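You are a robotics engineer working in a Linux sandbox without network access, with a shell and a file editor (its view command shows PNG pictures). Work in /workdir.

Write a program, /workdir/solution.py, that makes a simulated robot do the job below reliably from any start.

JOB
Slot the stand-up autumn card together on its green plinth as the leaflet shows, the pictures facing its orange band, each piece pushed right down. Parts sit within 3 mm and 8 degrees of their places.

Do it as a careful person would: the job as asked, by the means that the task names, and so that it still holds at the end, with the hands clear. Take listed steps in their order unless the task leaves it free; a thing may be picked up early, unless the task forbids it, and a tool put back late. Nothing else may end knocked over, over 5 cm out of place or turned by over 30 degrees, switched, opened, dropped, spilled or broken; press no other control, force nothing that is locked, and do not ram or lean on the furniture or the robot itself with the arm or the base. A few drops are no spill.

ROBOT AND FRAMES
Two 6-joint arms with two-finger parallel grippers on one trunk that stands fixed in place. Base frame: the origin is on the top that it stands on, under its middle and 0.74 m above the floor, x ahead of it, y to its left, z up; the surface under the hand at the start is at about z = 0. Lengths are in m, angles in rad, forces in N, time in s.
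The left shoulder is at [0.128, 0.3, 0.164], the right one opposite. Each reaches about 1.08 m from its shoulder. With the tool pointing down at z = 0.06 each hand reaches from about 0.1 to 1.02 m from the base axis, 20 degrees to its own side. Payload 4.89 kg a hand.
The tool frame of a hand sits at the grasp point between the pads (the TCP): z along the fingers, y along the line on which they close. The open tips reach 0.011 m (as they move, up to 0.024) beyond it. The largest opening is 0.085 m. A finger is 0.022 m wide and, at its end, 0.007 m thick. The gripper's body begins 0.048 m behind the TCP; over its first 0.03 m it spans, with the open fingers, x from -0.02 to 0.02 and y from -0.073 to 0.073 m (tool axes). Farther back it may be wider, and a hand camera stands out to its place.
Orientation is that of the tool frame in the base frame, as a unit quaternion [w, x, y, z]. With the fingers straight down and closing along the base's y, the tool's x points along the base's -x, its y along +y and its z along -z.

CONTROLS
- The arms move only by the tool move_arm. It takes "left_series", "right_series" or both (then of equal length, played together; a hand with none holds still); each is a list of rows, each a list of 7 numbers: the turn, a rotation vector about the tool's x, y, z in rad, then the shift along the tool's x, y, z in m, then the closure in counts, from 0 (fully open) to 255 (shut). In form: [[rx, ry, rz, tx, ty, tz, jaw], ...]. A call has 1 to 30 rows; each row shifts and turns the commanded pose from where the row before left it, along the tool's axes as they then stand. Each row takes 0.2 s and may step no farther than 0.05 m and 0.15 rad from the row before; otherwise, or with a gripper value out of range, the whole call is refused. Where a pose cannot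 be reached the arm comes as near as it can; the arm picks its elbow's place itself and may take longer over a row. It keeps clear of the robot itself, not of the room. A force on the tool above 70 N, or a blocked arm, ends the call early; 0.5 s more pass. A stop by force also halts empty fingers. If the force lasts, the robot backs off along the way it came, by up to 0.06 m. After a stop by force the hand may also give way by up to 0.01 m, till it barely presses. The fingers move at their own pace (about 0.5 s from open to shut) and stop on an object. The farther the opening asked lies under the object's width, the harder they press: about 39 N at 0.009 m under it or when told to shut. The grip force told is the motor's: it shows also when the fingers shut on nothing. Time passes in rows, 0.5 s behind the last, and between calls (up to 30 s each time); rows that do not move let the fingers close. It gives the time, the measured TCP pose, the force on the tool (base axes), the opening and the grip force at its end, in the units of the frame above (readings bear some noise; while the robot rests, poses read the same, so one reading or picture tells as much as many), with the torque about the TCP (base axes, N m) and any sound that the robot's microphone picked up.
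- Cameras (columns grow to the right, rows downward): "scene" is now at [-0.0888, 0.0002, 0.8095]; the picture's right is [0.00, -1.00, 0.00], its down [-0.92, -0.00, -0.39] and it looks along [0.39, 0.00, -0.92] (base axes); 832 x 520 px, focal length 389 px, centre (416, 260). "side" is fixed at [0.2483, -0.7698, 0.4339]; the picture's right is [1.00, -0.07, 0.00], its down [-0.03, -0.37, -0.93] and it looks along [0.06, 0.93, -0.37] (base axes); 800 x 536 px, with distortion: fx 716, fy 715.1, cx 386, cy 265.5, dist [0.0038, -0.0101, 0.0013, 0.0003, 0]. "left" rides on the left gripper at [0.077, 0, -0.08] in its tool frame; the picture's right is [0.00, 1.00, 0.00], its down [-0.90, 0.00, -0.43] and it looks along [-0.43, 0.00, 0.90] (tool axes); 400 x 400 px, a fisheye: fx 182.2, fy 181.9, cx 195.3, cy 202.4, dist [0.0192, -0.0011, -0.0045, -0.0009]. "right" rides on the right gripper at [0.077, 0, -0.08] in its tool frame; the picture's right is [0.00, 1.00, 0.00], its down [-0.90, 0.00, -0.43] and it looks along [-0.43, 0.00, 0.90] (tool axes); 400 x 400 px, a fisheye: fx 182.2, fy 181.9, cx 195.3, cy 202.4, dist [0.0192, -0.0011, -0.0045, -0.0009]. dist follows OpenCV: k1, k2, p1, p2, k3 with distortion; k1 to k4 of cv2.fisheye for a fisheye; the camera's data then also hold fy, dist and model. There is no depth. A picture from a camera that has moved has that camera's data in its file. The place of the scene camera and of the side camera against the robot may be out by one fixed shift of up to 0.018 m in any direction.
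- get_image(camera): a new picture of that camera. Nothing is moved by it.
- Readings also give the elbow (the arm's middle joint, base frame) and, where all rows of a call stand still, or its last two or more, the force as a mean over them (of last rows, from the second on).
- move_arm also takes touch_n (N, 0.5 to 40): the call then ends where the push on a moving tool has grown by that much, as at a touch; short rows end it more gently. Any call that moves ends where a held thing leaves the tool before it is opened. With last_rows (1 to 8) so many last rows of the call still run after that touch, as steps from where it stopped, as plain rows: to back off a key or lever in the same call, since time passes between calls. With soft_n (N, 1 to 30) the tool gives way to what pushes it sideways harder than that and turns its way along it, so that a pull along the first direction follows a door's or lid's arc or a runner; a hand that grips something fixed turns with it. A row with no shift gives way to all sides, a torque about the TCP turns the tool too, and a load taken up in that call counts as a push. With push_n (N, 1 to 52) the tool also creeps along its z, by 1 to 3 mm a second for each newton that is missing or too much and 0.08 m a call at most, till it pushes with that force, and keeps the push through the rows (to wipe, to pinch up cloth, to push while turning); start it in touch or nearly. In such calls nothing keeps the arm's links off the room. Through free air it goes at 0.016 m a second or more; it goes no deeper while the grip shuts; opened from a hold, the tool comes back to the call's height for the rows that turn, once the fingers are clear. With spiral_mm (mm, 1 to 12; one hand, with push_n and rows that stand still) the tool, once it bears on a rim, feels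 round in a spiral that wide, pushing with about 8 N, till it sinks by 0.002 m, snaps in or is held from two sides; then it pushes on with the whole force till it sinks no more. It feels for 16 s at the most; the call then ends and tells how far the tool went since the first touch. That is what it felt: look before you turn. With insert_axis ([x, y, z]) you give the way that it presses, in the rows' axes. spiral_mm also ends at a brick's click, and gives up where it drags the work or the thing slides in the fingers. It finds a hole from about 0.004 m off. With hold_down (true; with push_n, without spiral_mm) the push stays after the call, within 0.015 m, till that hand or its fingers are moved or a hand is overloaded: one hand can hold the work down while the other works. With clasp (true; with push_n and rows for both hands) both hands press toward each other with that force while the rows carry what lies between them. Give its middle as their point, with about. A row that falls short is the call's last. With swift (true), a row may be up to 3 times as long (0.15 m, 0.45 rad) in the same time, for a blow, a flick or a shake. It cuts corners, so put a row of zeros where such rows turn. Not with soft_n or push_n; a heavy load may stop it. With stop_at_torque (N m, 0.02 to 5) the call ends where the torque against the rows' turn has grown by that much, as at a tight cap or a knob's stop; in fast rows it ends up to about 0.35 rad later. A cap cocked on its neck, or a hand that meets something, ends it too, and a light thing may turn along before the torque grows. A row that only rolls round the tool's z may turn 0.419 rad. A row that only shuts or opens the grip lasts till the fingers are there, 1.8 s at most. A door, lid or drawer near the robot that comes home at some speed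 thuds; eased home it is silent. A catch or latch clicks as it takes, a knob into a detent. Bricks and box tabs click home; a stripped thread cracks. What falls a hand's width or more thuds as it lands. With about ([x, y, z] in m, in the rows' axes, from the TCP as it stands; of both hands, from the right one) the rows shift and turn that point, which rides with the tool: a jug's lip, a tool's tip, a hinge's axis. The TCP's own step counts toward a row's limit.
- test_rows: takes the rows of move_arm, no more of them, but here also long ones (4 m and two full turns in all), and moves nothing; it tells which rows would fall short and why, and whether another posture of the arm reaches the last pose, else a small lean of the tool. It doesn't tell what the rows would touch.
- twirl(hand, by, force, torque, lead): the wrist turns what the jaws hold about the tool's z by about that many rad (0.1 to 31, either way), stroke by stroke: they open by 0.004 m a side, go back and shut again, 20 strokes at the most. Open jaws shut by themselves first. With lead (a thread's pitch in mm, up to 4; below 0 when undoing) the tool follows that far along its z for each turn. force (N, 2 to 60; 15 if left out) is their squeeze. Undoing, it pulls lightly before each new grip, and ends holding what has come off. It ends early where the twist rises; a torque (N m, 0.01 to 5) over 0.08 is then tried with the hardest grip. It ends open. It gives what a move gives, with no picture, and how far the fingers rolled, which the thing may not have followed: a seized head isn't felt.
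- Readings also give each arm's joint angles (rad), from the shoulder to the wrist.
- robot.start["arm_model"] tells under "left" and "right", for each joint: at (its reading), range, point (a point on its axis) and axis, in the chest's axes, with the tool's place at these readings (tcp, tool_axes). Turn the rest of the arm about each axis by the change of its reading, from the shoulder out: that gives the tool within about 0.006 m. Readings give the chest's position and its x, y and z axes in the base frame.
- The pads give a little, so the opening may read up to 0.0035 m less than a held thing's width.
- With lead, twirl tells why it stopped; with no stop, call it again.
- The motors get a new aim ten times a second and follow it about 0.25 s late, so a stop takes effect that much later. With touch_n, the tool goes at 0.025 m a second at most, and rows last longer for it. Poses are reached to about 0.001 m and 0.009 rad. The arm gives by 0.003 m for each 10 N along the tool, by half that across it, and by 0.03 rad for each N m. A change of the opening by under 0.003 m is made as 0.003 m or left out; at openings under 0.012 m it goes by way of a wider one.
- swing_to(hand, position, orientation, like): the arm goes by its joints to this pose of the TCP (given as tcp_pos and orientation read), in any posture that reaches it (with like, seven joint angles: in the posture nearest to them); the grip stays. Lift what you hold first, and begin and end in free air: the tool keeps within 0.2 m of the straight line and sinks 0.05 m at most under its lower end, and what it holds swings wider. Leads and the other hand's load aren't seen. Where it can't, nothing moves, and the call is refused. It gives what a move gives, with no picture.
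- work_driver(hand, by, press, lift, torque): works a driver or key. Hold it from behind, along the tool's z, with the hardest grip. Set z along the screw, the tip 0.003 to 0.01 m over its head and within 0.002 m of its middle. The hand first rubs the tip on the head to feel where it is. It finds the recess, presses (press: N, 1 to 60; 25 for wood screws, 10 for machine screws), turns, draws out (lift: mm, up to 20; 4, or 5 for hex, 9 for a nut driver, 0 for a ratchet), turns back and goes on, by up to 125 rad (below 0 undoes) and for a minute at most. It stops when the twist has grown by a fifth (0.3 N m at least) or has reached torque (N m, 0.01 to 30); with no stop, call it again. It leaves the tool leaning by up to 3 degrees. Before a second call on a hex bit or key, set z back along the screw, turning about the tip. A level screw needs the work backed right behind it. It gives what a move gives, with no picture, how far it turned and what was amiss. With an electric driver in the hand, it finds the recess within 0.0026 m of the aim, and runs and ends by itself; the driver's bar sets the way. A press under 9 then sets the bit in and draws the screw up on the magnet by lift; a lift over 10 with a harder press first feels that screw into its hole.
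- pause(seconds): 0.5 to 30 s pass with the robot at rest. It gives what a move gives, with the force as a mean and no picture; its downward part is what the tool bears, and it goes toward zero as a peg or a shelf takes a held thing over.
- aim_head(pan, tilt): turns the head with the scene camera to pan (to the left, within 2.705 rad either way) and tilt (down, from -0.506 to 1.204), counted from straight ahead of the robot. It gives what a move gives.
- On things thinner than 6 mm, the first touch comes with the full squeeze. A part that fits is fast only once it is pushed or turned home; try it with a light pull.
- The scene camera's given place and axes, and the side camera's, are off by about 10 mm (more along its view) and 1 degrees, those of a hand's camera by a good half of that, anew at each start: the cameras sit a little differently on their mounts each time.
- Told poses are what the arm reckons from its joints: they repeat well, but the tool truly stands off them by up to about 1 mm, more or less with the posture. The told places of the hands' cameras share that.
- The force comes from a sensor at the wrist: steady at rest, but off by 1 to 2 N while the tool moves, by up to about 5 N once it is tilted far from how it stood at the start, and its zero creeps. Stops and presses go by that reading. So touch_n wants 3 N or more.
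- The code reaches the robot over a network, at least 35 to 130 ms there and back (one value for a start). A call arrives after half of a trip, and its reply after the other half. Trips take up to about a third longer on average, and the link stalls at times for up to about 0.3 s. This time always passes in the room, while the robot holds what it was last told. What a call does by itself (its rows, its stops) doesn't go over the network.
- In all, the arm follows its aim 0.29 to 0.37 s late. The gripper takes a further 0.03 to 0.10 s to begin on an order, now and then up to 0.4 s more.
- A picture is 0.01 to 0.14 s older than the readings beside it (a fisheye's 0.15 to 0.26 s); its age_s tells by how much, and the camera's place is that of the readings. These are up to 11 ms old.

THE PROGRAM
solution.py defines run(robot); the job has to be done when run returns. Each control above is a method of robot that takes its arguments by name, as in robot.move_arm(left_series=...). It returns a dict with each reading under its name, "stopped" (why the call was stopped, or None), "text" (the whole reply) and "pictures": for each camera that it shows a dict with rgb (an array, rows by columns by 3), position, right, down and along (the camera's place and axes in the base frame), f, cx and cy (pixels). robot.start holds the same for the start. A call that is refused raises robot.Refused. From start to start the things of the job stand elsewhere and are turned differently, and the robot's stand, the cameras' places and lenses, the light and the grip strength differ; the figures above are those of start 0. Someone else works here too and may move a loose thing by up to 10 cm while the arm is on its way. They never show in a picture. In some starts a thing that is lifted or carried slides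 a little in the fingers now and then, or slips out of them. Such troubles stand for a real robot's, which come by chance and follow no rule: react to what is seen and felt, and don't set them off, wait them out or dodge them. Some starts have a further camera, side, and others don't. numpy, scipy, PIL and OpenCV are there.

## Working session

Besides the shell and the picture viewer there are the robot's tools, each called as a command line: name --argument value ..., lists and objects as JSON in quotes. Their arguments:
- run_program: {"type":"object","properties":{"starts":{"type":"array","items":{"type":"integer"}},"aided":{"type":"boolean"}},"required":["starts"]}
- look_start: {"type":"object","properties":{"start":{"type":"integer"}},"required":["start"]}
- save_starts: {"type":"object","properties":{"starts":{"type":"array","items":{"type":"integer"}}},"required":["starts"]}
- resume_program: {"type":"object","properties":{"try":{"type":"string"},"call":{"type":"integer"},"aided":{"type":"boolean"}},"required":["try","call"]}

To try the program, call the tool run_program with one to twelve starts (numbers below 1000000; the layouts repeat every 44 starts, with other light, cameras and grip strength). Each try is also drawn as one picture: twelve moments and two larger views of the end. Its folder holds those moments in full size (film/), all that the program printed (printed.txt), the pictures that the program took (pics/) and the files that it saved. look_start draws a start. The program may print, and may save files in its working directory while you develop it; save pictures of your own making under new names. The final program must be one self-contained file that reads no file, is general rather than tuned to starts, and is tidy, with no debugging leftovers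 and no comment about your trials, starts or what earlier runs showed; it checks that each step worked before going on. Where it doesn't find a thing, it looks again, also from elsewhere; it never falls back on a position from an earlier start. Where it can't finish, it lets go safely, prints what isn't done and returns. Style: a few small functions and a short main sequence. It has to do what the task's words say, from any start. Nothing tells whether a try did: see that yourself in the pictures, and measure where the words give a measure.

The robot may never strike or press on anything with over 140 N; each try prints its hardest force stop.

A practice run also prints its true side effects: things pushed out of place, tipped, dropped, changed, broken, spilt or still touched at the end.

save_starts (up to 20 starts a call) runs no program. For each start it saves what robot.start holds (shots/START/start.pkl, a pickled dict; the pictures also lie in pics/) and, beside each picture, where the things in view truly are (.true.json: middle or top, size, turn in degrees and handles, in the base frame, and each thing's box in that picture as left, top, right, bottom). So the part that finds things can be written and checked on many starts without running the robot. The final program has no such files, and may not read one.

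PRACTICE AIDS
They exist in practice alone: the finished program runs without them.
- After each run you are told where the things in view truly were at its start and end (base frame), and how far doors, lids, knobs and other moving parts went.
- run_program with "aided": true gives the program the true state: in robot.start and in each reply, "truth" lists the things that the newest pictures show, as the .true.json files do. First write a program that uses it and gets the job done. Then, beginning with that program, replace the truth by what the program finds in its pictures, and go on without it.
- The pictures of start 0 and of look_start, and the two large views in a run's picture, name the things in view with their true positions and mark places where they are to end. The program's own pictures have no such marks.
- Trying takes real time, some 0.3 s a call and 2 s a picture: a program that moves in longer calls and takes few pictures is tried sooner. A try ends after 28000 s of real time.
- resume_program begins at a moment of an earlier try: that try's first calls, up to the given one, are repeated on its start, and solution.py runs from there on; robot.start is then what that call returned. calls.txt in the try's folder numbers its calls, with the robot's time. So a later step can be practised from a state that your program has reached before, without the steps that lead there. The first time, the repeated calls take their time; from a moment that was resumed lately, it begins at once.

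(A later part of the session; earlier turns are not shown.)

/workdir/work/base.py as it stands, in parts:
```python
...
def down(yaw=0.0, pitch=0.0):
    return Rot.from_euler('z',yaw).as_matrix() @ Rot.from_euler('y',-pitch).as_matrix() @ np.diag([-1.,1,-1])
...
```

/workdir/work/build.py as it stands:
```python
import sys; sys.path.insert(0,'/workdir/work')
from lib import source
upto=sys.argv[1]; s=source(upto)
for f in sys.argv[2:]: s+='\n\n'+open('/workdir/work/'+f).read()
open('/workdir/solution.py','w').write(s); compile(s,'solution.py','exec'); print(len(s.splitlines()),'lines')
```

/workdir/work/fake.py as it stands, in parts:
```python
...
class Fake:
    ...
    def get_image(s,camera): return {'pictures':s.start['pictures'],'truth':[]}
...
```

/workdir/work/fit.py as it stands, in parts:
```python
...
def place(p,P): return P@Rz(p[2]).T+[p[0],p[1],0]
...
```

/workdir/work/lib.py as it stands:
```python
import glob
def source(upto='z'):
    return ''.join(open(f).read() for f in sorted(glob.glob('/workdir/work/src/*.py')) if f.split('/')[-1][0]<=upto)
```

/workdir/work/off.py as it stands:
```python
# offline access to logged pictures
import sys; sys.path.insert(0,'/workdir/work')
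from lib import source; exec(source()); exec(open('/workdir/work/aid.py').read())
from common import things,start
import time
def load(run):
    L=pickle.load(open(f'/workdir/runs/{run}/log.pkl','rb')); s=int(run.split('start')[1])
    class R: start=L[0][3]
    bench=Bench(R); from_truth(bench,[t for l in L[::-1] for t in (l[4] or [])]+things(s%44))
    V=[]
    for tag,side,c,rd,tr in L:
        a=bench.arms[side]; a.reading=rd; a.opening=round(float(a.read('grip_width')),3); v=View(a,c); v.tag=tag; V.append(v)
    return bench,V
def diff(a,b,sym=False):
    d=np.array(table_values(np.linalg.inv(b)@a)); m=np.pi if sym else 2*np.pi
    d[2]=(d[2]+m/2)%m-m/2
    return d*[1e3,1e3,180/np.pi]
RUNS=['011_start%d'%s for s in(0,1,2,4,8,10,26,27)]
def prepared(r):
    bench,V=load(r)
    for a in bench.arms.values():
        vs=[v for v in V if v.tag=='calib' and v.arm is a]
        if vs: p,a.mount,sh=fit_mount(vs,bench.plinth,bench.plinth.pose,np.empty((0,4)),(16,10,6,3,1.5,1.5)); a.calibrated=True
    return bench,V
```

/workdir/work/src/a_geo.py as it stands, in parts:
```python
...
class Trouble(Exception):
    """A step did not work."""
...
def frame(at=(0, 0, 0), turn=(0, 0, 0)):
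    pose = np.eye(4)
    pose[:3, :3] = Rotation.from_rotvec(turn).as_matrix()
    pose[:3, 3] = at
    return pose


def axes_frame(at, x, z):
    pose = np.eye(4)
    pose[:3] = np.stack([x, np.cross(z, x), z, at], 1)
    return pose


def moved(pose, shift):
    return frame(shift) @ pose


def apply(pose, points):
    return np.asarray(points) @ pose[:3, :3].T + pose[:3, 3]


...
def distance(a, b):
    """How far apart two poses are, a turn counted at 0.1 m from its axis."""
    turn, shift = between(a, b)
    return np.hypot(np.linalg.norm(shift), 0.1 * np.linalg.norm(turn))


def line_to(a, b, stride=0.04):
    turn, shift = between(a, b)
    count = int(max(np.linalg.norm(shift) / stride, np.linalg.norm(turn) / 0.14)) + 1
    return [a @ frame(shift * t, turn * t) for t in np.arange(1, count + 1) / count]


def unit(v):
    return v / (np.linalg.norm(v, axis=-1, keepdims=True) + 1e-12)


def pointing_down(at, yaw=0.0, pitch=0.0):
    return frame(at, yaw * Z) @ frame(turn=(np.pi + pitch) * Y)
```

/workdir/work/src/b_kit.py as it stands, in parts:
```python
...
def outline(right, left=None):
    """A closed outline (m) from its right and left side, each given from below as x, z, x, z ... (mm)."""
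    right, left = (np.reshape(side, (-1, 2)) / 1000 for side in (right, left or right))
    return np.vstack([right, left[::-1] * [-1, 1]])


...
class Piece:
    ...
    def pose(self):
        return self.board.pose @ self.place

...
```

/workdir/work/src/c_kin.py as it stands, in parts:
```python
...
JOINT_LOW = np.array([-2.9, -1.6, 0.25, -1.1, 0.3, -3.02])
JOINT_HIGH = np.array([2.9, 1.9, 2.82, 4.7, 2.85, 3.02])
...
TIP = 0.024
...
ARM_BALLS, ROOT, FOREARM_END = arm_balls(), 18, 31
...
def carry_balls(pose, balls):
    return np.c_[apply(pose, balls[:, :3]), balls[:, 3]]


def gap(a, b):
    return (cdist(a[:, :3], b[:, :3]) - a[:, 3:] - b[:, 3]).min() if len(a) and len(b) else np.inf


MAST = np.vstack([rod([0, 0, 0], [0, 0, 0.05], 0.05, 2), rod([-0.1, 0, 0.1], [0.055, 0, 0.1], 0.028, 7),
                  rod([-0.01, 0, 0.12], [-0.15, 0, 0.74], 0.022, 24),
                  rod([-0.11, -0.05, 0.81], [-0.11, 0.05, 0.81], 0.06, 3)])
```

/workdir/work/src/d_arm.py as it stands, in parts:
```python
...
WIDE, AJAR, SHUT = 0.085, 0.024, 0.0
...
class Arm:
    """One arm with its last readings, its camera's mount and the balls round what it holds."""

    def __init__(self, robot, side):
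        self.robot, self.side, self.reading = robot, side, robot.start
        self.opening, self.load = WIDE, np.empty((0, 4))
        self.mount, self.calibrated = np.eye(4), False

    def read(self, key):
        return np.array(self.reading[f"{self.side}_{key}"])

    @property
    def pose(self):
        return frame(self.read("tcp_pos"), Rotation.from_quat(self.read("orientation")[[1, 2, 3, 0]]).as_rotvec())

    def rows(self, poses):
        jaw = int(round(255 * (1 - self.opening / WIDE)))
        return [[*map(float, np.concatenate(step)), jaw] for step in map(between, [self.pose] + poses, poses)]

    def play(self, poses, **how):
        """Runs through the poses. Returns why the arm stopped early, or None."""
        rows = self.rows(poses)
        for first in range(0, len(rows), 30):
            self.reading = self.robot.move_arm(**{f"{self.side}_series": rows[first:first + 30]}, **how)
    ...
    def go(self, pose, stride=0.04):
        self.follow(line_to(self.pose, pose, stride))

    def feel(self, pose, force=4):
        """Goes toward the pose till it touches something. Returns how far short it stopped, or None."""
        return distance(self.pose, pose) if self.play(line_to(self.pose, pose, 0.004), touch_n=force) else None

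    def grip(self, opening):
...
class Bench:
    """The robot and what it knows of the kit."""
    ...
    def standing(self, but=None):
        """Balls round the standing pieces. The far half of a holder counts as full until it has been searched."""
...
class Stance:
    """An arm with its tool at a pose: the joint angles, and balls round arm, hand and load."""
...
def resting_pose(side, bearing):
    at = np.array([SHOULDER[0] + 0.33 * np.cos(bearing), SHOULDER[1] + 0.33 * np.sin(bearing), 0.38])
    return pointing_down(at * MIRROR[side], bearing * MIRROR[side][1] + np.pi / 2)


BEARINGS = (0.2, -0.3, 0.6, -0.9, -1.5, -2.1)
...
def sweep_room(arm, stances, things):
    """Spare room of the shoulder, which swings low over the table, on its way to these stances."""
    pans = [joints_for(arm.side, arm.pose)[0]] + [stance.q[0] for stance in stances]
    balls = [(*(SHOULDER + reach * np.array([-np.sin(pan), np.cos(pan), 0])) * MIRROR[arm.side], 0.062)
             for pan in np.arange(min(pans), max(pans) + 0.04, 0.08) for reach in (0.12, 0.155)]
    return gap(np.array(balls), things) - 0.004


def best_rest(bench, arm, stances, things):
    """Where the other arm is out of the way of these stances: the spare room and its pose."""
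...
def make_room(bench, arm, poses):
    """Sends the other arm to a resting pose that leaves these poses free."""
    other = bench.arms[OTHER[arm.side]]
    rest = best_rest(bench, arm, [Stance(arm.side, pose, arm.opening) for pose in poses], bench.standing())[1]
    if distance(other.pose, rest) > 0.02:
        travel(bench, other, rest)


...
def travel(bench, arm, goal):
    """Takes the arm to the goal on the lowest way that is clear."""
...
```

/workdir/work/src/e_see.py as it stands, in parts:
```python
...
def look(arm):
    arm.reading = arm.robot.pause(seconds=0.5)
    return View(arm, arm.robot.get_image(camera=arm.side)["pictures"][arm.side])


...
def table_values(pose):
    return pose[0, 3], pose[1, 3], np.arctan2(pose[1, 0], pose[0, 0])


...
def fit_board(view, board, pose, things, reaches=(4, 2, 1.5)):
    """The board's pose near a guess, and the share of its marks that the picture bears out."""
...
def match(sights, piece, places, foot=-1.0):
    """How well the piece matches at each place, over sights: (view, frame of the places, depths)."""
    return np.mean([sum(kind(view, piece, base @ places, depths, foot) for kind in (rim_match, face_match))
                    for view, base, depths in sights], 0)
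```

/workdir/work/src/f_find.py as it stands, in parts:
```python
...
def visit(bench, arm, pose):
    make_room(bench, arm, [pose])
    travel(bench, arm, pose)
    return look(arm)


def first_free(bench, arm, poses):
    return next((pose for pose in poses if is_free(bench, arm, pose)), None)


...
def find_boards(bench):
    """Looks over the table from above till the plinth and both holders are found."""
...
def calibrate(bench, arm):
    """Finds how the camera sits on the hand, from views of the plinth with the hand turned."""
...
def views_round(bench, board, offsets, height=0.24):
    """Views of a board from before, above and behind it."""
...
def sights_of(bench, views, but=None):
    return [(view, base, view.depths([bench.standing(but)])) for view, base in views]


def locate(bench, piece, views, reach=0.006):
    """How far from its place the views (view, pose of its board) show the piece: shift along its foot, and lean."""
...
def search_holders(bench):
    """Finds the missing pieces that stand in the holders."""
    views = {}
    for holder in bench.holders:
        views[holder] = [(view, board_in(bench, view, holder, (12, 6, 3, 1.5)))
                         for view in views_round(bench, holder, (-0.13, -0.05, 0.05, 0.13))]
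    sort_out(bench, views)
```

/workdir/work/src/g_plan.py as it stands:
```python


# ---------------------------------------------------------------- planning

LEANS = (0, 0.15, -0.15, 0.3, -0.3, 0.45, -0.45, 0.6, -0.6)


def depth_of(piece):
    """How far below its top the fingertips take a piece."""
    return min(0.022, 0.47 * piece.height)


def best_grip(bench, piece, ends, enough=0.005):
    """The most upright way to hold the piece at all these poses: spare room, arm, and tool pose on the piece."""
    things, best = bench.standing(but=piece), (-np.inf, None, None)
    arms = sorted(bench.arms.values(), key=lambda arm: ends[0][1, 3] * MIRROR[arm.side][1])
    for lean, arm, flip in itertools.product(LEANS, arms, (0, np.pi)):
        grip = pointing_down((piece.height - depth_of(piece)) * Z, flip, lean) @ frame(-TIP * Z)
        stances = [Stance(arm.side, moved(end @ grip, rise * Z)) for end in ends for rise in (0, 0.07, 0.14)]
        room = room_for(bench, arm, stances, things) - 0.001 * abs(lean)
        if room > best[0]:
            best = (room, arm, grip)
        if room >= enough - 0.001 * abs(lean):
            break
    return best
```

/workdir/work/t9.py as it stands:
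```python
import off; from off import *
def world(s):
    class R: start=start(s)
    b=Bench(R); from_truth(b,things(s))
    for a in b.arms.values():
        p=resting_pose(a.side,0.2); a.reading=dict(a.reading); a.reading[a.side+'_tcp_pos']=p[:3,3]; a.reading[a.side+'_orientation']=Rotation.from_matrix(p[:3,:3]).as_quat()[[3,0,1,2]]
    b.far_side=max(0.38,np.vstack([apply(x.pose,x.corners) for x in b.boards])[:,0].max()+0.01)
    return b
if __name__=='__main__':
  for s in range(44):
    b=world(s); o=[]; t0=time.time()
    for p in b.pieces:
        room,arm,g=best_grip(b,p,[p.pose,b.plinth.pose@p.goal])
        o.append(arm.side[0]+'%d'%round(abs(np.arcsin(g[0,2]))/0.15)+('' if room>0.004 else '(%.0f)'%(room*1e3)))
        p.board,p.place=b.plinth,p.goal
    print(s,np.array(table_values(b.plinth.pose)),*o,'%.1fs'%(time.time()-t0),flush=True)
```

```bash
cd /workdir/work; cat > t10.py <<'E'
from t9 import *
def detail(bench,arm,pose,things):
    s=Stance(arm.side,pose)
    if s.q is None: return (-1,'noik')
    x,_,z,radius=s.balls[FOREARM_END:].T
    behind=np.maximum((bench.far_side-x)*0.89+z*0.45,np.minimum(z-0.28,0.63-x))
    lim=np.minimum(s.q-JOINT_LOW,JOINT_HIGH-s.q)
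    return min((0.3*lim.min(),'j%d'%lim.argmin()),(gap(s.balls[FOREARM_END:],s.balls[:ROOT])-0.036,'self'),(gap(s.balls,MAST)-0.01,'mast'),(gap(s.balls,things)-0.004,'things'),((z-radius).min()-0.016,'floor'),((behind-radius).min(),'behind'),(sweep_room(arm,[s],things),'sweep'),(best_rest(bench,arm,[s],things)[0]+1e-4,'rest'))
for s,k in((0,0),(4,0),(26,0),(30,2),(16,2),(29,2),(10,2)):
    b=world(s)
    for p in b.pieces[:k]: p.board,p.place=b.plinth,p.goal
    p=b.pieces[k]; th=b.standing(p); print(s,p.name,p.pose[:2,3],(b.plinth.pose@p.goal)[:2,3],np.array(table_values(p.pose))[2])
    for arm in b.arms.values():
        for e,end in enumerate((p.pose,b.plinth.pose@p.goal)):
            o=[]
            for lean in(-0.9,-0.75,-0.6,-0.3,0,0.3,0.6,0.75,0.9):
                r=[]
                for flip in(0,np.pi):
                    grip=pointing_down((p.height-depth_of(p))*Z,flip,lean)@frame(-TIP*Z)
                    r.append(min(detail(b,arm,moved(end@grip,h*Z),th) for h in(0,0.07,0.14)))
                o.append('/'.join('ok' if a>0.004 else '%.0f%s'%(a*1e3,n[:2]) for a,n in r))
            print('  ',arm.side[0],'PG'[e],' '.join('%-13s'%x for x in o))
E
python t10.py
```

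```text
0 acorn [ 0.1  -0.23] [ 0.12 -0.01] -1.1693705988362006
   l P -51ma/-1000no -40ma/-66re   -26ma/-36re   ok/-18re      ok/-4re       -17re/ok      -36re/-26ma   -66re/-40ma   -1000no/-51ma
   l G -52ma/-2fl    -55ma/ok      -49ma/ok      -25ma/ok      -11ma/3ma     ok/-25ma      ok/-49ma      ok/-55ma      ok/-52ma     
   r P -22ma/-1000no ok/-1000no    ok/-1000no    ok/-129se     -22se/-22se   -129se/ok     -1000no/ok    -1000no/ok    -1000no/-22ma
   r G -66ma/-2fl    -60ma/ok      -50ma/ok      -25ma/ok      -11ma/3ma     ok/-25ma      ok/-50ma      ok/-60ma      ok/-66ma     
4 acorn [ 0.14 -0.18] [0.1 0. ] -1.1693705988362006
   l P -12ma/-47re   -0ma/-29re    1ma/-27j5     ok/-24j5      ok/-22j5      -10re/-20j5   -10re/-20j5   -29re/-21j5   -47re/-22j5  
   l G -59ma/-2fl    -59ma/ok      -50ma/3ma     -37ma/1ma     -15ma/-14ma   1ma/-37ma     3ma/-50ma     ok/-59ma      ok/-59ma     
   r P -12ma/-98se   -0ma/-85se    1ma/-80se     ok/-25se      ok/ok         -25se/ok      -80se/ok      -85se/ok      -98se/-12ma  
   r G -59ma/-2fl    -60ma/ok      -63ma/3ma     -37ma/1ma     -15ma/-14ma   1ma/-37ma     3ma/-63ma     ok/-60ma      ok/-59ma     
26 acorn [ 0.19 -0.25] [ 0.11 -0.01] -1.5009831567151235
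   l P -2fl/-1000no  ok/-1000no    ok/-71re      ok/-42re      -8re/-8re     -42re/ok      -71re/ok      -1000no/ok    -1000no/4ma  
   l G -22ma/-30j5   -32ma/-28j5   -42ma/-27j5   -40ma/-23j5   -18ma/-20j5   1ma/-40ma     3ma/-42ma     4ma/-32ma     ok/-22ma     
   r P -2fl/-116se   ok/-114se     ok/-117se     ok/-85se      -13se/-13se   -85se/ok      -117se/ok     -114se/ok     -116se/ok    
   r G -22ma/-11se   -32ma/4ma     -42ma/3ma     -40ma/1ma     -18ma/-18ma   1ma/-40ma     3ma/-42ma     4ma/-32ma     -11se/-22ma  
30 pumpkin [0.21 0.36] [0.33 0.1 ] -1.1868238913561444
   l P -121se/-23th  -116se/-10th  -1000no/-5th  -1000no/-5se  -68se/-68se   -5se/-1000no  1th/-1000no   -10th/-116se  -23th/-121se 
   l G -36j5/-35se   -36j5/-7se    -36j5/ok      -36j5/ok      -36j5/ok      -36j5/ok      -35j5/ok      -35j5/ok      -35j5/3be    
   r P -1000no/-23th -1000no/-10th -1000no/-5th  -42re/-7re    -38re/-38re   -24re/-42re   -8re/-1000no  -10th/-1000no -23th/-1000no
   r G 2fl/0th       ok/ok         ok/ok         ok/ok         ok/ok         ok/ok         ok/ok         ok/ok         ok/3be       
16 pumpkin [0.16 0.33] [0.21 0.01] -1.2042771838760873
   l P -1000no/-23th -1000no/-10th -1000no/-5th  -1000no/-18se -104se/-104se -24se/-1000no 1th/-1000no   -10th/-1000no -23th/-1000no
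   l G -56ma/0th     -33ma/ok      -38ma/ok      -17ma/ok      ok/ok         ok/ok         ok/ok         ok/-24ma      ok/-56ma     
   r P -1000no/-23th -1000no/-10th -1000no/-5th  -73re/-24re   -62re/-46re   -38re/-60re   -4re/-1000no  -10th/-1000no -23th/-1000no
   r G -56ma/0th     -33ma/ok      -38ma/ok      -17ma/ok      ok/ok         ok/ok         ok/ok         ok/-24ma      ok/-56ma     
29 pumpkin [0.1  0.28] [ 0.35 -0.01] -1.6057029118347832
   l P -1000no/-23th -1000no/-10th -1000no/-5th  -1000no/-5se  -86se/-86se   -24se/-1000no 1th/-1000no   -10th/-1000no -23th/-1000no
   l G -44be/0th     -20be/ok      -5be/ok       ok/ok         ok/ok         ok/ok         ok/ok         ok/-4be       ok/-44be     
   r P -1000no/-55ma -1000no/-17ma -97re/-7re    -84re/-8re    -63re/-10re   -33re/-56re   -7re/-97re    -17ma/-1000no -55ma/-1000no
   r G -44be/0th     -20be/ok      -5be/ok       ok/ok         ok/ok         ok/ok         ok/ok         ok/-4be       ok/-44be     
10 pumpkin [0.18 0.33] [0.25 0.06] -1.8325957145940461
   l P -102se/-23th  -105se/-10th  -105se/-5th   -120se/-27se  -72se/-74se   -27se/-120se  1th/-105se    -10th/-105se  -23th/-102se 
   l G -14be/0th     ok/ok         ok/ok         ok/ok         ok/ok         ok/ok         ok/ok         ok/ok         ok/-14be     
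   r P -1000no/-23th -1000no/-10th -1000no/-5th  -58re/-7re    -36re/-36re   -13j5/-58re   -13j5/-1000no -15j5/-1000no -23th/-1000no
   r G -14be/-22ma   ok/4ma        ok/ok         ok/ok         ok/ok         ok/ok         ok/ok         4ma/ok        -22ma/-14be  
```

```bash
cd /workdir/work; cat >> src/g_plan.py <<'E'


def pair_up(bench):
    """Lets like pieces swap their goals where that leaves the hands more room."""
    for a, b in itertools.combinations([piece for piece in bench.pieces if piece.board in bench.holders], 2):
        if a.name == b.name:
            straight, crossed = (min(best_grip(bench, piece, [piece.pose, bench.plinth.pose @ other.goal])[0]
                                     for piece, other in zip((a, b), order)) for order in ((a, b), (b, a)))
            if crossed > straight:
                a.board, a.place, b.board, b.place = b.board, b.place, a.board, a.place
E
python - <<'E'
s=open('/workdir/work/src/d_arm.py').read()
s=s.replace('''    """One arm with its last readings, its camera's mount and the balls round what it holds."""''','''    """One arm with its last readings, its camera's mount, the piece it holds and its pose on that piece."""''')
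s=s.replace('''        self.opening, self.load = WIDE, np.empty((0, 4))
''','''        self.opening, self.piece, self.hold = WIDE, None, None
''')
s=s.replace('''    def rows(self, poses):''','''    @property
    def load(self):
        return carry_balls(np.linalg.inv(self.hold), self.piece.balls) if self.piece else np.empty((0, 4))

    def rows(self, poses):''')
s=s.replace('''    def feel(self, pose, force=4):
        """Goes toward the pose till it touches something. Returns how far short it stopped, or None."""
        return distance(self.pose, pose) if self.play(line_to(self.pose, pose, 0.004), touch_n=force) else None
''','''    def settle(self, pose):
        """Goes to the pose and takes up the joints' play there."""
        for _ in range(4):
            self.go(pose)
            if distance(self.pose, pose) < 0.00025:
                break

    def feel(self, pose, force=4, stride=0.002):
        """Goes toward the pose till it touches something. Returns whether it did."""
        return self.play(line_to(self.pose, pose, stride), touch_n=force) is not None
''')
open('/workdir/work/src/d_arm.py','w').write(s)
E
cat > src/h_fit.py <<'E'


# ---------------------------------------------------------------- handling the pieces

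def check_hold(arm):
    if not 0.001 < arm.read("grip_width") < 0.006:
        raise Trouble(f"the {arm.piece.name} is not in the {arm.side} hand")


def flattened(grip):
    """The tool's pose on a piece once the fingers have pressed it flat between them."""
    z = unit(grip[:3, 2] * [1, 0, 1])
    return axes_frame(grip[:3, 3] * [1, 0, 1], np.cross(np.sign(grip[1, 1]) * Y, z), z)


def rise(arm, by):
    arm.go(moved(arm.pose, by * Z), 0.02)


def take(bench, arm, piece, grip):
    """Draws a standing piece out of its groove."""
    arm.opening = AJAR
    poses = [piece.pose @ frame((0, y, z)) @ grip for z in (0.07, 0.1, 0.14) for y in (-0.05, 0.05, 0)]
    view = visit(bench, arm, first_free(bench, arm, poses) if first_free(bench, arm, poses) is not None else poses[2])
    base = board_in(bench, view, piece.board)
    if match(sights_of(bench, [(view, base)], piece), piece, piece.place[None], piece.sunk)[0] < 0:
        raise Trouble(f"the {piece.name} is not where it was")
    make_room(bench, arm, [piece.pose @ grip])
    travel(bench, arm, moved(piece.pose @ grip, (depth_of(piece) + 0.012) * Z))
    if arm.feel(piece.pose @ grip, stride=0.004):
        raise Trouble(f"the fingers met something on their way to the {piece.name}")
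    arm.settle(piece.pose @ grip)
    arm.grip(SHUT)
    arm.piece, arm.hold, piece.board = piece, flattened(np.linalg.inv(piece.pose) @ arm.pose), None
    check_hold(arm)
    rise(arm, 0.04)
    check_hold(arm)


def height_over(arm, pose):
    """How far the held piece stands above this pose."""
    return (arm.pose @ np.linalg.inv(arm.hold))[2, 3] - pose[2, 3]


def insert(bench, arm, board, place, entry):
    """Lowers the held piece into its place on a board. Returns whether it went right down."""
    lead = entry - place[2, 3]
    hover = moved(board.pose @ place @ arm.hold, (lead + 0.03) * Z)
    make_room(bench, arm, [hover, board.pose @ place @ arm.hold])
    travel(bench, arm, hover)
    check_hold(arm)
    goal = board_in(bench, look(arm), board) @ place
    for aside in (0, 0.0004, -0.0004, 0.0008, -0.0008):
        aim = goal @ frame(aside * Y) @ arm.hold
        arm.go(moved(aim, (lead + 0.006) * Z), 0.01)
        arm.settle(moved(aim, (lead + 0.004) * Z))
        touched = arm.feel(moved(aim, -0.006 * Z), 5)
        check_hold(arm)
        note("touch", arm.piece.name, aside, touched, height_over(arm, goal) * 1e3, arm.read("contact_force"))
        if touched and height_over(arm, goal) < 0.002:
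            return True
    return False


def release(arm, board, place):
    piece = arm.piece
    arm.piece, piece.board, piece.place = None, board, place
    arm.grip(AJAR)
    rise(arm, depth_of(piece) + 0.015)


def fit_piece(bench, piece):
    pair_up(bench)
    room, arm, grip = best_grip(bench, piece, [piece.pose, bench.plinth.pose @ piece.goal])
    note("plan", piece.name, arm.side, room * 1e3, np.arcsin(grip[0, 2]))
    if room < -0.01:
        raise Trouble(f"no way to bring the {piece.name} to its place")
    home = piece.board, piece.place
    take(bench, arm, piece, grip)
    if insert(bench, arm, bench.plinth, piece.goal, piece.entry):
        release(arm, bench.plinth, piece.goal)
        return
    rise(arm, 0.03 + piece.entry - piece.goal[2, 3] - height_over(arm, bench.plinth.pose @ piece.goal))
    if not insert(bench, arm, *home, home[0].top):
        raise Trouble("cannot put it back")
    release(arm, *home)
    views = [(view, board_in(bench, view, home[0])) for view in views_round(bench, home[0], (-0.13, -0.05, 0.05, 0.13))]
    piece.place = piece.place @ frame(locate(bench, piece, views, 0.015)[0] * X)
E
cat > run1.py <<'E'
import pickle, traceback
LOG=[]; OUT=open('notes.txt','w'); G={}
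def fmt(a):
    if isinstance(a,(float,np.floating)): return '%.2f'%a
    if isinstance(a,np.ndarray): return np.array2string(a,precision=1,suppress_small=True)
    return str(a)
def note(*a): print('%6.1f'%G['clock'],*map(fmt,a),file=OUT,flush=True)
KEY={'plinth':'plinth','small holder':'small slotted','large holder':'large slotted'}
def wrap(a,m=360): return (a+m/2)%m-m/2
def compare(truth):
    b=G['bench']; out=[]
    for bd in b.boards:
        for t in truth:
            if KEY[bd.name] in t['name']:
                now=(*t['centre'][:2],t['yaw']); old=G.setdefault(bd.name,now); G[bd.name]=now
                if max(abs(now[0]-old[0]),abs(now[1]-old[1]))>0.0015 or abs(wrap(now[2]-old[2]))>1.5: out.append('MOVED %s %s -> %s'%(bd.name,old,now))
    for p in b.pieces:
        arm=[a for a in b.arms.values() if a.piece is p]
        if arm: pose=arm[0].pose@np.linalg.inv(arm[0].hold)
        elif p.board and p.board.pose is not None: pose=p.pose
        else: continue
        c=np.insert((p.outline.min(0)+p.outline.max(0))/2,1,0)
        ts=[(np.linalg.norm(d),d,t) for t in truth if p.name in t['name'] and t['size'][1]<0.005 for d in [apply(np.linalg.inv(pose),t['centre'])-c]]
        if not ts: continue
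        n,d,t=min(ts,key=lambda x:x[0]); dy=wrap(t['yaw']-np.degrees(table_values(pose)[2]))
        if n>0.05 and p.name in('acorn','tree') and not arm: continue
        if arm or n>0.0025 or abs(dy)>2 or t['tilt']>2: out.append('%s %s d=%s yaw%+.0f tilt%s z%s'%('HELD' if arm else 'OFF',p.name,fmt(d*1e3),dy,t['tilt'],t['foot_top_z']))
    for o in out: note(o)
class Spy:
    def __init__(s,robot): s.r=robot; s.start=robot.start; s.Refused=robot.Refused; G['clock']=0; G['n']=0
    def __getattr__(s,k):
        def call(**kw):
            r=getattr(s.r,k)(**kw); G['n']+=1; G['clock']=r.get('clock',G['clock'])
            if r.get('stopped') and 'as was asked' not in r['stopped']: note('STOP',G['n'],r['stopped'])
            if 'microphone' in r['text'] or r.get('sound'): note('SOUND',G['n'],r.get('sound') or r['text'][-150:])
            if k=='get_image':
                a=G['bench'].arms.get(kw['camera'])
                if a: LOG.append(dict(n=G['n'],side=a.side,picture=r['pictures'][a.side],reading={k:v for k,v in a.reading.items() if k not in('pictures','truth')},truth=r.get('truth'),opening=a.opening,mount=a.mount,
                    piece=a.piece and G['bench'].pieces.index(a.piece),hold=a.hold,boards=[(b.pose,b.searched) for b in G['bench'].boards],pieces=[(p.board and G['bench'].boards.index(p.board),p.place) for p in G['bench'].pieces]))
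                if r.get('truth'): compare(r['truth'])
            return r
        return call
_board_in=board_in
def board_in(bench,view,board,reaches=(4,2,1.5)):
    old=board.pose; p,sh=fit_board(view,board,board.pose,bench.standing(),reaches); d=np.array(table_values(np.linalg.inv(old)@p))*[1e3,1e3,57.3]
    note('  see',G['n'],board.name,sh,d); return _board_in(bench,view,board,reaches)
def run(robot):
    robot=Spy(robot); G['bench']=bench=Bench(robot)
    try:
        for arm in bench.arms.values():
            arm.go(moved(arm.pose, (0.38 - arm.pose[2, 3]) * Z))
            arm.go(moved(arm.pose, min(0, 0.45 - arm.pose[0, 3]) * X))
        for arm in bench.arms.values(): travel(bench, arm, resting_pose(arm.side, BEARINGS[0]))
        fails=0; fresh=True
        while fails<4 and any(p.board is not bench.plinth for p in bench.pieces):
            try:
                if fresh:
                    old=[b.pose for b in bench.boards]; stand=[(p.board,p.place) for p in bench.pieces]
                    for p in bench.pieces: p.board=None
                    find_boards(bench)
                    for b,o in zip(bench.holders,old[1:]):
                        if o is not None and o[:3,0]@b.pose[:3,0]<0: b.pose=b.pose@frame(turn=np.pi*Z)
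                    for p,s in zip(bench.pieces,stand): p.board,p.place=s
                    note('boards',*[np.array(table_values(b.pose))*[1e3,1e3,57.3] for b in bench.boards])
                    for arm in bench.arms.values():
                        if not arm.calibrated: calibrate(bench,arm); note('calib',arm.side,arm.calibrated,arm.mount[:3,3]*1e3)
                    for arm in bench.arms.values():
                        if arm.piece:
                            p=arm.piece
                            if insert(bench,arm,bench.plinth,p.goal,p.entry): release(arm,bench.plinth,p.goal)
                            else: fails=9; raise Trouble('stuck with piece')
                    if any(p.board is None for p in bench.pieces): search_holders(bench)
                    if any(p.board is None for p in bench.pieces): fails=9; raise Trouble('missing %s'%[p.name for p in bench.pieces if p.board is None])
                    fresh=False
                p=next(p for p in bench.pieces if p.board is not bench.plinth)
                fit_piece(bench,p)
                if p.board is not bench.plinth: fails+=1
            except Trouble as e:
                note('TROUBLE',G['n'],e); fails+=1; fresh=True
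                robot.get_image(camera='scene')
                for arm in bench.arms.values():
                    if arm.piece and arm.read('grip_width')<0.001: arm.piece=None; arm.opening=AJAR
                    if arm.pose[2,3]<0.28: rise(arm,0.28-arm.pose[2,3])
        for arm in bench.arms.values(): arm.piece or travel(bench,arm,resting_pose(arm.side,-0.3))
        robot.get_image(camera='scene')
    except Exception: note(traceback.format_exc())
    note('END',G['n'],sum(p.board is bench.plinth for p in bench.pieces))
    pickle.dump(LOG,open('log.pkl','wb'))
E
python build.py z run1.py; grep -h -i -m3 "sound\|thud" ../runs/008_start24/*.txt | cut -c1-300
```

```text
1054 lines
```

run_program --starts '[3,15]' --aided true

```text
start 3: the program ran to its end; ended at 640 s after 428 calls; force stops 0; side effects: ac tree1 is still touched; picture: runs/013_start3/film.png
truly, at the start (base frame, m): green slotted plinth middle [0.22, -0.027, 0.007], turned -39.0 degrees; yellow birch leaf cut-out middle [0.435, -0.255, 0.046], turned -103.0 degrees; red maple leaf cut-out middle [0.227, 0.235, 0.044], turned -105.0 degrees; green beech leaf cut-out middle [0.419, -0.329, 0.047], turned -103.0 degrees; acorn cut-out middle [0.299, -0.224, 0.029], turned -103.0 degrees; acorn cut-out middle [0.35, -0.314, 0.029], turned -103.0 degrees; pumpkin cut-out middle [0.251, 0.322, 0.031], turned -105.0 degrees; toadstool cut-out middle [0.367, -0.24, 0.031], turned -103.0 degrees; woodgrain backdrop middle [0.413, 0.231, 0.053], turned -105.0 degrees; tree panel middle [0.371, 0.3, 0.063], turned -105.0 degrees; tree panel middle [0.345, 0.203, 0.063], turned -105.0 degrees; greeting banner middle [0.297, 0.263, 0.02], turned -105.0 degrees; leaflet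 middle [0.613, -0.043, 0.133], turned -91.0 degrees; small slotted holder middle [0.359, -0.275, 0.008], turned -103.0 degrees; blue birch mask middle [0.446, -0.418, 0.016], turned -65.0 degrees; blue large acorn mask middle [0.388, -0.438, 0.016], turned -105.0 degrees
truly, at the end (base frame, m): green slotted plinth middle [0.221, -0.026, 0.007], turned -39.0 degrees; yellow birch leaf cut-out middle [0.171, -0.001, 0.045], turned -39.0 degrees; red maple leaf cut-out middle [0.215, -0.034, 0.043], turned -39.0 degrees; green beech leaf cut-out middle [0.257, -0.068, 0.046], turned -39.0 degrees; acorn cut-out middle [0.136, -0.016, 0.028], turned -39.0 degrees; acorn cut-out middle [0.247, -0.108, 0.028], turned -39.0 degrees; pumpkin cut-out middle [0.172, -0.046, 0.03], turned -39.0 degrees; toadstool cut-out middle [0.211, -0.079, 0.03], turned -39.0 degrees; woodgrain backdrop middle [0.247, 0.005, 0.052], turned -39.0 degrees; tree panel middle [0.372, 0.3, 0.063], turned -105.0 degrees; tree panel middle [0.183, 0.054, 0.213], turned 51.0 degrees; greeting banner middle [0.296, 0.263, 0.02], turned -105.0 degrees; large slotted holder middle [0.325, 0.255, 0.008], turned -105.0 degrees; blue small acorn mask middle [0.386, -0.498, 0.016], turned -80.0 degrees; blue maple mask middle [0.442, -0.514, 0.016], turned -110.0 degrees; blue large acorn mask middle [0.388, -0.438, 0.016], turned -105.0 degrees

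start 15: the program ran to its end; ended at 383 s after 266 calls; force stops 0; side effects: ac pumpkin is still touched; picture: runs/013_start15/film.png
truly, at the start (base frame, m): green slotted plinth middle [0.288, -0.081, 0.007], turned -31.0 degrees; yellow birch leaf cut-out middle [0.406, -0.283, 0.046], turned -83.0 degrees; red maple leaf cut-out middle [0.218, 0.121, 0.044], turned -88.0 degrees; green beech leaf cut-out middle [0.416, -0.358, 0.047], turned -83.0 degrees; acorn cut-out middle [0.267, -0.301, 0.029], turned -83.0 degrees; acorn cut-out middle [0.346, -0.367, 0.029], turned -83.0 degrees; pumpkin cut-out middle [0.215, 0.211, 0.031], turned -88.0 degrees; toadstool cut-out middle [0.337, -0.292, 0.031], turned -83.0 degrees; woodgrain backdrop middle [0.397, 0.172, 0.053], turned -88.0 degrees; tree panel middle [0.337, 0.225, 0.063], turned -88.0 degrees; tree panel middle [0.34, 0.125, 0.063], turned -88.0 degrees; greeting banner middle [0.277, 0.168, 0.02], turned -88.0 degrees; blue birch mask middle [0.446, -0.468, 0.016], turned -65.0 degrees; small slotted holder middle [0.341, -0.328, 0.008], turned -83.0 degrees; blue beech mask middle [0.44, -0.516, 0.016], turned -80.0 degrees; blue large acorn mask middle [0.388, -0.488, 0.016], turned -105.0 degrees
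truly, at the end (base frame, m): green slotted plinth middle [0.289, -0.081, 0.007], turned -30.0 degrees; yellow birch leaf cut-out middle [0.406, -0.283, 0.046], turned -83.0 degrees; red maple leaf cut-out middle [0.217, 0.121, 0.044], turned -88.0 degrees; green beech leaf cut-out middle [0.416, -0.358, 0.047], turned -83.0 degrees; acorn cut-out middle [0.204, -0.085, 0.028], turned -30.0 degrees; acorn cut-out middle [0.328, -0.158, 0.028], turned -30.0 degrees; pumpkin cut-out middle [0.244, -0.108, 0.247], turned -30.0 degrees; toadstool cut-out middle [0.336, -0.292, 0.031], turned -83.0 degrees; woodgrain backdrop middle [0.396, 0.172, 0.053], turned -88.0 degrees; tree panel middle [0.337, 0.226, 0.063], turned -88.0 degrees; tree panel middle [0.337, 0.125, 0.063], turned -88.0 degrees; greeting banner middle [0.276, 0.168, 0.02], turned -88.0 degrees; small slotted holder middle [0.341, -0.328, 0.008], turned -83.0 degrees; blue small acorn mask middle [0.386, -0.548, 0.016], turned -80.0 degrees; blue large acorn mask middle [0.388, -0.488, 0.016], turned -105.0 degrees; stamped card panel middle [0.26, -0.52, 0.024], turned -90.0 degrees
```

```bash
cd /workdir/runs; cat 013_start3/notes.txt | cut -c1-170; echo; cat 013_start15/notes.txt | cut -c1-170 | tail -45
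```

```text
  37.0 boards [218.7 -33.6 -38.9] [ 363.8 -281.6   77.8] [325.7 253.9  75.2]
  63.6 calib left True [ 2.6 -5.  -4.2]
  87.7 calib right True [ 6.  -2.7  5.1]
 103.4   see 59 small holder 0.92 [ 6.   6.6 -0.5]
 103.4   see 59 small holder 0.80 [-0.  -0.3  0. ]
 103.4   see 59 small holder 0.80 [-0.1  0.1 -0. ]
 103.4   see 59 small holder 0.81 [ 0.3 -0.1 -0. ]
 120.5   see 72 large holder 0.63 [ 0.4 -0.5 -0.1]
 120.5   see 72 large holder 0.64 [0.5 0.1 0.1]
 120.5   see 72 large holder 0.62 [ 0.3  0.4 -0.1]
 120.5   see 72 large holder 0.64 [ 0.1  0.3 -0.1]
 120.5 plan acorn right 5.00 -0.00
 136.7   see 76 small holder 0.85 [-0.2  0.1  0. ]
 149.6 HELD acorn d=[ 0.1 -0.2  0.3] yaw+0 tilt0 z[0.043, 0.091]
 149.6   see 87 plinth 0.96 [-0.2 -0.1 -0.1]
 156.9 touch acorn 0 True -1.10 [0.3 0.  0.4]
 159.3 plan acorn right 5.00 0.00
 168.0   see 99 small holder 0.95 [0.1 0.6 0.1]
 183.5 HELD acorn d=[-0.2 -0.2 -0.1] yaw+1 tilt0 z[0.044, 0.092]
 183.5   see 112 plinth 0.95 [ 0.2  0.4 -0.1]
 189.9 touch acorn 0 True 8.60 [ 0.2 -0.6  0.3]
 196.8 touch acorn 0.00 True -0.90 [ 0.  -0.3  0.7]
 199.1 plan pumpkin left 4.55 -0.45
 211.0   see 130 large holder 0.73 [ 0.3 -1.2  0.2]
 227.4 HELD pumpkin d=[-0.2  0.  -0. ] yaw-0 tilt1 z[0.043, 0.096]
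 227.4   see 143 plinth 0.89 [0.4 0.7 0.4]
 234.2 touch pumpkin 0 True 9.05 [ 0.  -1.1  1.4]
 240.0 touch pumpkin 0.00 True 9.12 [ 0.3 -0.6  1.7]
 246.9 touch pumpkin -0.00 True -1.04 [ 0.3 -0.6  1.5]
 249.3 plan toadstool right 5.00 0.00
 260.6   see 167 small holder 0.85 [-0.1  0.2 -0.1]
 276.5 HELD toadstool d=[-0.4 -0.3 -0.3] yaw-0 tilt0 z[0.044, 0.096]
 276.5   see 180 plinth 0.95 [-0.3 -0.5 -0.3]
 284.1 touch toadstool 0 True -0.90 [ 0.4 -0.1  0.9]
 286.4 plan birch right 5.00 0.00
 289.8   see 191 small holder 0.89 [0.2 0.6 0.2]
 303.4 HELD birch d=[ 0.9 -0.1  0.2] yaw+1 tilt0 z[0.043, 0.125]
 303.4   see 202 plinth 0.96 [ 0.1  0.1 -0. ]
 310.7 touch birch 0 True -1.00 [0.5 0.3 0.3]
 313.1 plan maple left 5.00 0.00
 326.4   see 215 large holder 0.87 [-0.1  0.9 -0.1]
 342.7 HELD maple d=[0.3 0.2 0. ] yaw+0 tilt0 z[0.045, 0.122]
 342.7   see 228 plinth 0.94 [0.3 0.  0.1]
 349.6 touch maple 0 True 5.10 [0.3 0.1 0.7]
 356.6 touch maple 0.00 True -1.40 [-0.2 -0.6  1.1]
 358.9 plan beech right 5.00 0.00
 370.5   see 247 small holder 0.95 [0.1 0.3 0.1]
 385.9 HELD beech d=[-0.7  0.4 -0.4] yaw+0 tilt0 z[0.045, 0.128]
 385.9   see 260 plinth 0.96 [ 0.3  0.7 -0.2]
 393.2 touch beech 0 True -1.10 [-0.2 -0.5  1.2]
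 395.6 plan backdrop left 5.00 0.00
 407.6 OFF birch d=[ 0.4 -2.5 -1. ] yaw+0 tilt2 z[0.004, 0.086]
 407.6   see 272 large holder 0.96 [-0.5  0.2 -0. ]
 424.4 OFF birch d=[ 0.4 -2.5 -1. ] yaw+0 tilt2 z[0.004, 0.086]
 424.4 HELD backdrop d=[ 0.3 -0.1  0.7] yaw-0 tilt0 z[0.044, 0.14]
 424.4 OFF tree d=[0.7 2.1 0. ] yaw-0 tilt3 z[0.005, 0.121]
 424.4 OFF tree d=[0.3 2.3 0. ] yaw-0 tilt3 z[0.005, 0.121]
 424.4   see 285 plinth 0.95 [0.3 0.3 0.2]
 430.8 touch backdrop 0 True 8.70 [ 0.2 -0.6  1.3]
 437.7 touch backdrop 0.00 True -1.20 [ 0.4 -0.5  1.3]
 440.0 plan tree left 4.83 -0.00
 445.9 OFF birch d=[ 0.2 -1.1 -1. ] yaw+0 tilt3 z[0.004, 0.086]
 445.9 OFF backdrop d=[ 0.2 -2.9 -0.5] yaw+0 tilt4 z[0.004, 0.099]
 445.9 OFF tree d=[0.7 2.1 0. ] yaw-0 tilt3 z[0.005, 0.121]
 445.9 OFF tree d=[0.3 2.3 0. ] yaw-0 tilt3 z[0.005, 0.121]
 445.9   see 302 large holder 0.92 [-1.   0.3 -0.1]
 462.7 OFF birch d=[ 0.2 -1.1 -1. ] yaw+0 tilt3 z[0.004, 0.086]
 462.7 OFF backdrop d=[ 0.2 -2.9 -0.5] yaw+0 tilt4 z[0.004, 0.099]
 462.7 HELD tree d=[-0.1  0.5  0.1] yaw+0 tilt0 z[0.13, 0.246]
 462.7 OFF tree d=[-0.7  2.6  0. ] yaw-0 tilt3 z[0.005, 0.121]
 462.7   see 313 plinth 0.97 [-0.3  0.6 -0.1]
 472.7 touch tree 0 True 49.80 [ 0.6 -0.2  2.1]
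 482.9 touch tree 0.00 True 49.70 [ 0.3 -0.4  2.4]
 492.5 touch tree -0.00 True 56.41 [0.5 0.1 2.2]
 502.0 touch tree 0.00 True 56.30 [ 0.4 -0.1  1.9]
 511.4 touch tree -0.00 True 56.60 [-0.2 -0.2  1.7]
 520.7 OFF birch d=[ 0.4 -3.2 -1. ] yaw+0 tilt3 z[0.004, 0.086]
 520.7 OFF backdrop d=[ 0.5 -3.5 -0.5] yaw+0 tilt4 z[0.004, 0.099]
 520.7 HELD tree d=[ 0.4 -0.1 -6.4] yaw-0 tilt2 z[0.038, 0.156]
 520.7 OFF tree d=[-0.7  2.6  0. ] yaw-0 tilt3 z[0.005, 0.121]
 520.7   see 348 large holder 0.95 [ 0.5 -0.   0. ]
 527.3 touch tree 0 True 7.60 [0.1 0.1 1.4]
 533.4 touch tree 0.00 True 7.40 [ 0.1 -0.5  1.1]
 539.8 touch tree -0.00 True 7.30 [ 0.5 -0.1  1. ]
 545.8 touch tree 0.00 True 7.60 [ 0.2 -0.3  1. ]
 552.1 touch tree -0.00 True 7.41 [0.2 0.3 0.9]
 552.1 TROUBLE 378 cannot put it back
 552.1 OFF birch d=[ 0.4 -3.2 -1. ] yaw+0 tilt3 z[0.004, 0.086]
 552.1 OFF backdrop d=[ 0.5 -3.5 -0.5] yaw+0 tilt4 z[0.004, 0.099]
 552.1 HELD tree d=[ 0.  -1.3 -6.4] yaw-0 tilt1 z[0.005, 0.123]
 552.1 OFF tree d=[-0.4  3.5  0. ] yaw-0 tilt3 z[0.005, 0.121]
 561.1 HELD tree d=[ 0.5 -0.7 -7.3] yaw+0 tilt3 z[0.253, 0.372]
 568.4 HELD tree d=[ 0.5 -0.7 -7.3] yaw+0 tilt3 z[0.253, 0.372]
 580.4 HELD tree d=[ 1.1  0.2 -6.8] yaw-0 tilt2 z[0.133, 0.251]
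 580.4 boards [220.4 -23.7 -39.4] [ 357.4 -274.2   77.5] [324.7 253.3  74.9]
 589.6 OFF acorn d=[ 2.  -1.3 -1. ] yaw+0 tilt0 z[0.004, 0.052]
 589.6 OFF pumpkin d=[ 2.7 -1.  -1.3] yaw+0 tilt0 z[0.004, 0.057]
 589.6 OFF toadstool d=[ 1.8 -1.7 -1. ] yaw+0 tilt0 z[0.004, 0.056]
 589.6 OFF birch d=[ 2.4 -3.9 -1. ] yaw+0 tilt3 z[0.004, 0.086]
 589.6 OFF maple d=[ 2.3 -1.4 -0.6] yaw+0 tilt0 z[0.004, 0.081]
 589.6 OFF backdrop d=[ 2.3 -4.  -0.5] yaw+0 tilt4 z[0.004, 0.099]
 589.6 HELD tree d=[ 0.5  0.3 -7.2] yaw+0 tilt2 z[0.123, 0.24]
 589.6 OFF tree d=[-1.8  3.5  0. ] yaw+0 tilt3 z[0.005, 0.121]
 589.6   see 394 plinth 0.98 [ 1.9 -1.   0.2]
 599.0 touch tree 0 True 56.50 [0.2 0.1 1.9]
 608.5 touch tree 0.00 True 56.50 [ 0.2 -0.4  2. ]
 618.0 touch tree -0.00 True 56.51 [-0.2  0.5  1.7]
 627.4 touch tree 0.00 True 56.40 [-0.2 -0.2  2.2]
 637.0 touch tree -0.00 True 56.70 [0.4 0.1 1.9]
 637.0 TROUBLE 424 stuck with piece
 637.0 OFF birch d=[ 0.5 -2.6 -1. ] yaw+0 tilt4 z[0.004, 0.086]
 637.0 OFF backdrop d=[-0.2 -3.6 -0.5] yaw+0 tilt4 z[0.004, 0.1]
 637.0 HELD tree d=[ 0.6  0.2 -6.7] yaw+0 tilt2 z[0.063, 0.181]
 637.0 OFF tree d=[-1.8  3.5  0. ] yaw+0 tilt3 z[0.005, 0.121]
 640.2 OFF birch d=[ 0.5 -2.6 -1. ] yaw+0 tilt4 z[0.004, 0.086]
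 640.2 OFF backdrop d=[ 0.6 -3.  -0.5] yaw+0 tilt4 z[0.004, 0.099]
 640.2 HELD tree d=[ 0.5 -0.  -6.5] yaw+0 tilt2 z[0.154, 0.272]
 640.2 OFF tree d=[-1.8  3.5  0. ] yaw+0 tilt3 z[0.005, 0.121]
 640.2 END 428 8

 286.1 touch pumpkin 0.00 True 13.90 [-0.9  0.3 -0.2]
 292.7 touch pumpkin -0.00 True 4.50 [ 0.5 -0.3 -0.1]
 298.7 touch pumpkin 0.00 True 13.70 [-1.3  0.  -0.4]
 305.2 touch pumpkin -0.00 True 4.40 [0.2 0.7 1. ]
 305.2 TROUBLE 216 cannot put it back
 305.2 HELD pumpkin d=[ 0.6  0.6 -3.7] yaw+1 tilt1 z[0.005, 0.058]
 305.2 OFF tree d=[1.  2.7 0. ] yaw-0 tilt2 z[0.005, 0.121]
 318.2 HELD pumpkin d=[ 0.5  0.3 -3.9] yaw-0 tilt1 z[0.32, 0.373]
 325.0 HELD pumpkin d=[-0.4  0.1 -3.9] yaw-0 tilt0 z[0.32, 0.373]
 337.3 HELD pumpkin d=[ 0.4 -0.3 -3.9] yaw+1 tilt1 z[0.201, 0.255]
 337.3 boards [288.  -83.3 -30.7] [ 341.3 -323.7   97.4] [303.6 171.2  92.2]
 345.2 OFF acorn d=[ 0.6  2.6 -1. ] yaw-0 tilt0 z[0.004, 0.052]
 345.2 OFF acorn d=[-0.3  2.6 -1. ] yaw-0 tilt0 z[0.004, 0.052]
 345.2 HELD pumpkin d=[ 1.3 -0.3 -4.2] yaw-0 tilt1 z[0.04, 0.094]
 345.2 OFF toadstool d=[ 4.  -1.2  0. ] yaw-0 tilt0 z[0.005, 0.057]
 345.2 OFF birch d=[ 3.8 -0.6  0. ] yaw-0 tilt0 z[0.005, 0.087]
 345.2 OFF beech d=[ 3.7 -0.3  0. ] yaw-0 tilt0 z[0.005, 0.089]
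 345.2 OFF backdrop d=[2.3 2.3 0.5] yaw-0 tilt0 z[0.005, 0.1]
 345.2 OFF tree d=[3.  1.6 0. ] yaw-0 tilt0 z[0.005, 0.121]
 345.2 OFF tree d=[2.  5.4 0. ] yaw-0 tilt3 z[0.005, 0.121]
 345.2 OFF banner d=[3.3 2.3 0. ] yaw-0 tilt0 z[0.005, 0.035]
 345.2   see 232 plinth 0.98 [-0.8  2.9  0.3]
 352.3 touch pumpkin 0 True 3.20 [ 0.3 -0.5  0.9]
 359.1 touch pumpkin 0.00 True 3.20 [-0.1  0.1  0.2]
 365.0 touch pumpkin -0.00 True 12.50 [-0.3  0.7  0.3]
 371.5 touch pumpkin 0.00 True 3.30 [0.9 0.2 1.2]
 378.4 touch pumpkin -0.00 True 3.10 [ 0.4 -0.1  1.4]
 378.4 TROUBLE 262 stuck with piece
 378.4 HELD pumpkin d=[ 0.1 -0.2 -4.3] yaw+0 tilt0 z[0.004, 0.057]
 378.4 OFF toadstool d=[ 4.  -1.2  0. ] yaw-0 tilt0 z[0.005, 0.057]
 378.4 OFF birch d=[ 3.8 -0.6  0. ] yaw-0 tilt0 z[0.005, 0.087]
 378.4 OFF beech d=[ 3.7 -0.3  0. ] yaw-0 tilt0 z[0.005, 0.089]
 378.4 OFF backdrop d=[2.3 2.3 0.5] yaw-0 tilt0 z[0.005, 0.1]
 378.4 OFF tree d=[3.  1.6 0. ] yaw-0 tilt0 z[0.005, 0.121]
 378.4 OFF tree d=[2.  5.4 0. ] yaw-0 tilt3 z[0.005, 0.121]
 378.4 OFF banner d=[3.3 2.3 0. ] yaw-0 tilt0 z[0.005, 0.035]
 382.9 HELD pumpkin d=[ 0.6  0.1 -4.2] yaw+0 tilt0 z[0.221, 0.273]
 382.9 OFF toadstool d=[ 4.  -1.2  0. ] yaw-0 tilt0 z[0.005, 0.057]
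 382.9 OFF birch d=[ 3.8 -0.6  0. ] yaw-0 tilt0 z[0.005, 0.087]
 382.9 OFF beech d=[ 3.7 -0.3  0. ] yaw-0 tilt0 z[0.005, 0.089]
 382.9 OFF backdrop d=[2.3 2.3 0.5] yaw-0 tilt0 z[0.005, 0.1]
 382.9 OFF tree d=[3.  1.6 0. ] yaw-0 tilt0 z[0.005, 0.121]
 382.9 OFF tree d=[2.  5.4 0. ] yaw-0 tilt3 z[0.005, 0.121]
 382.9 OFF banner d=[3.3 2.3 0. ] yaw-0 tilt0 z[0.005, 0.035]
 382.9 END 266 2
```

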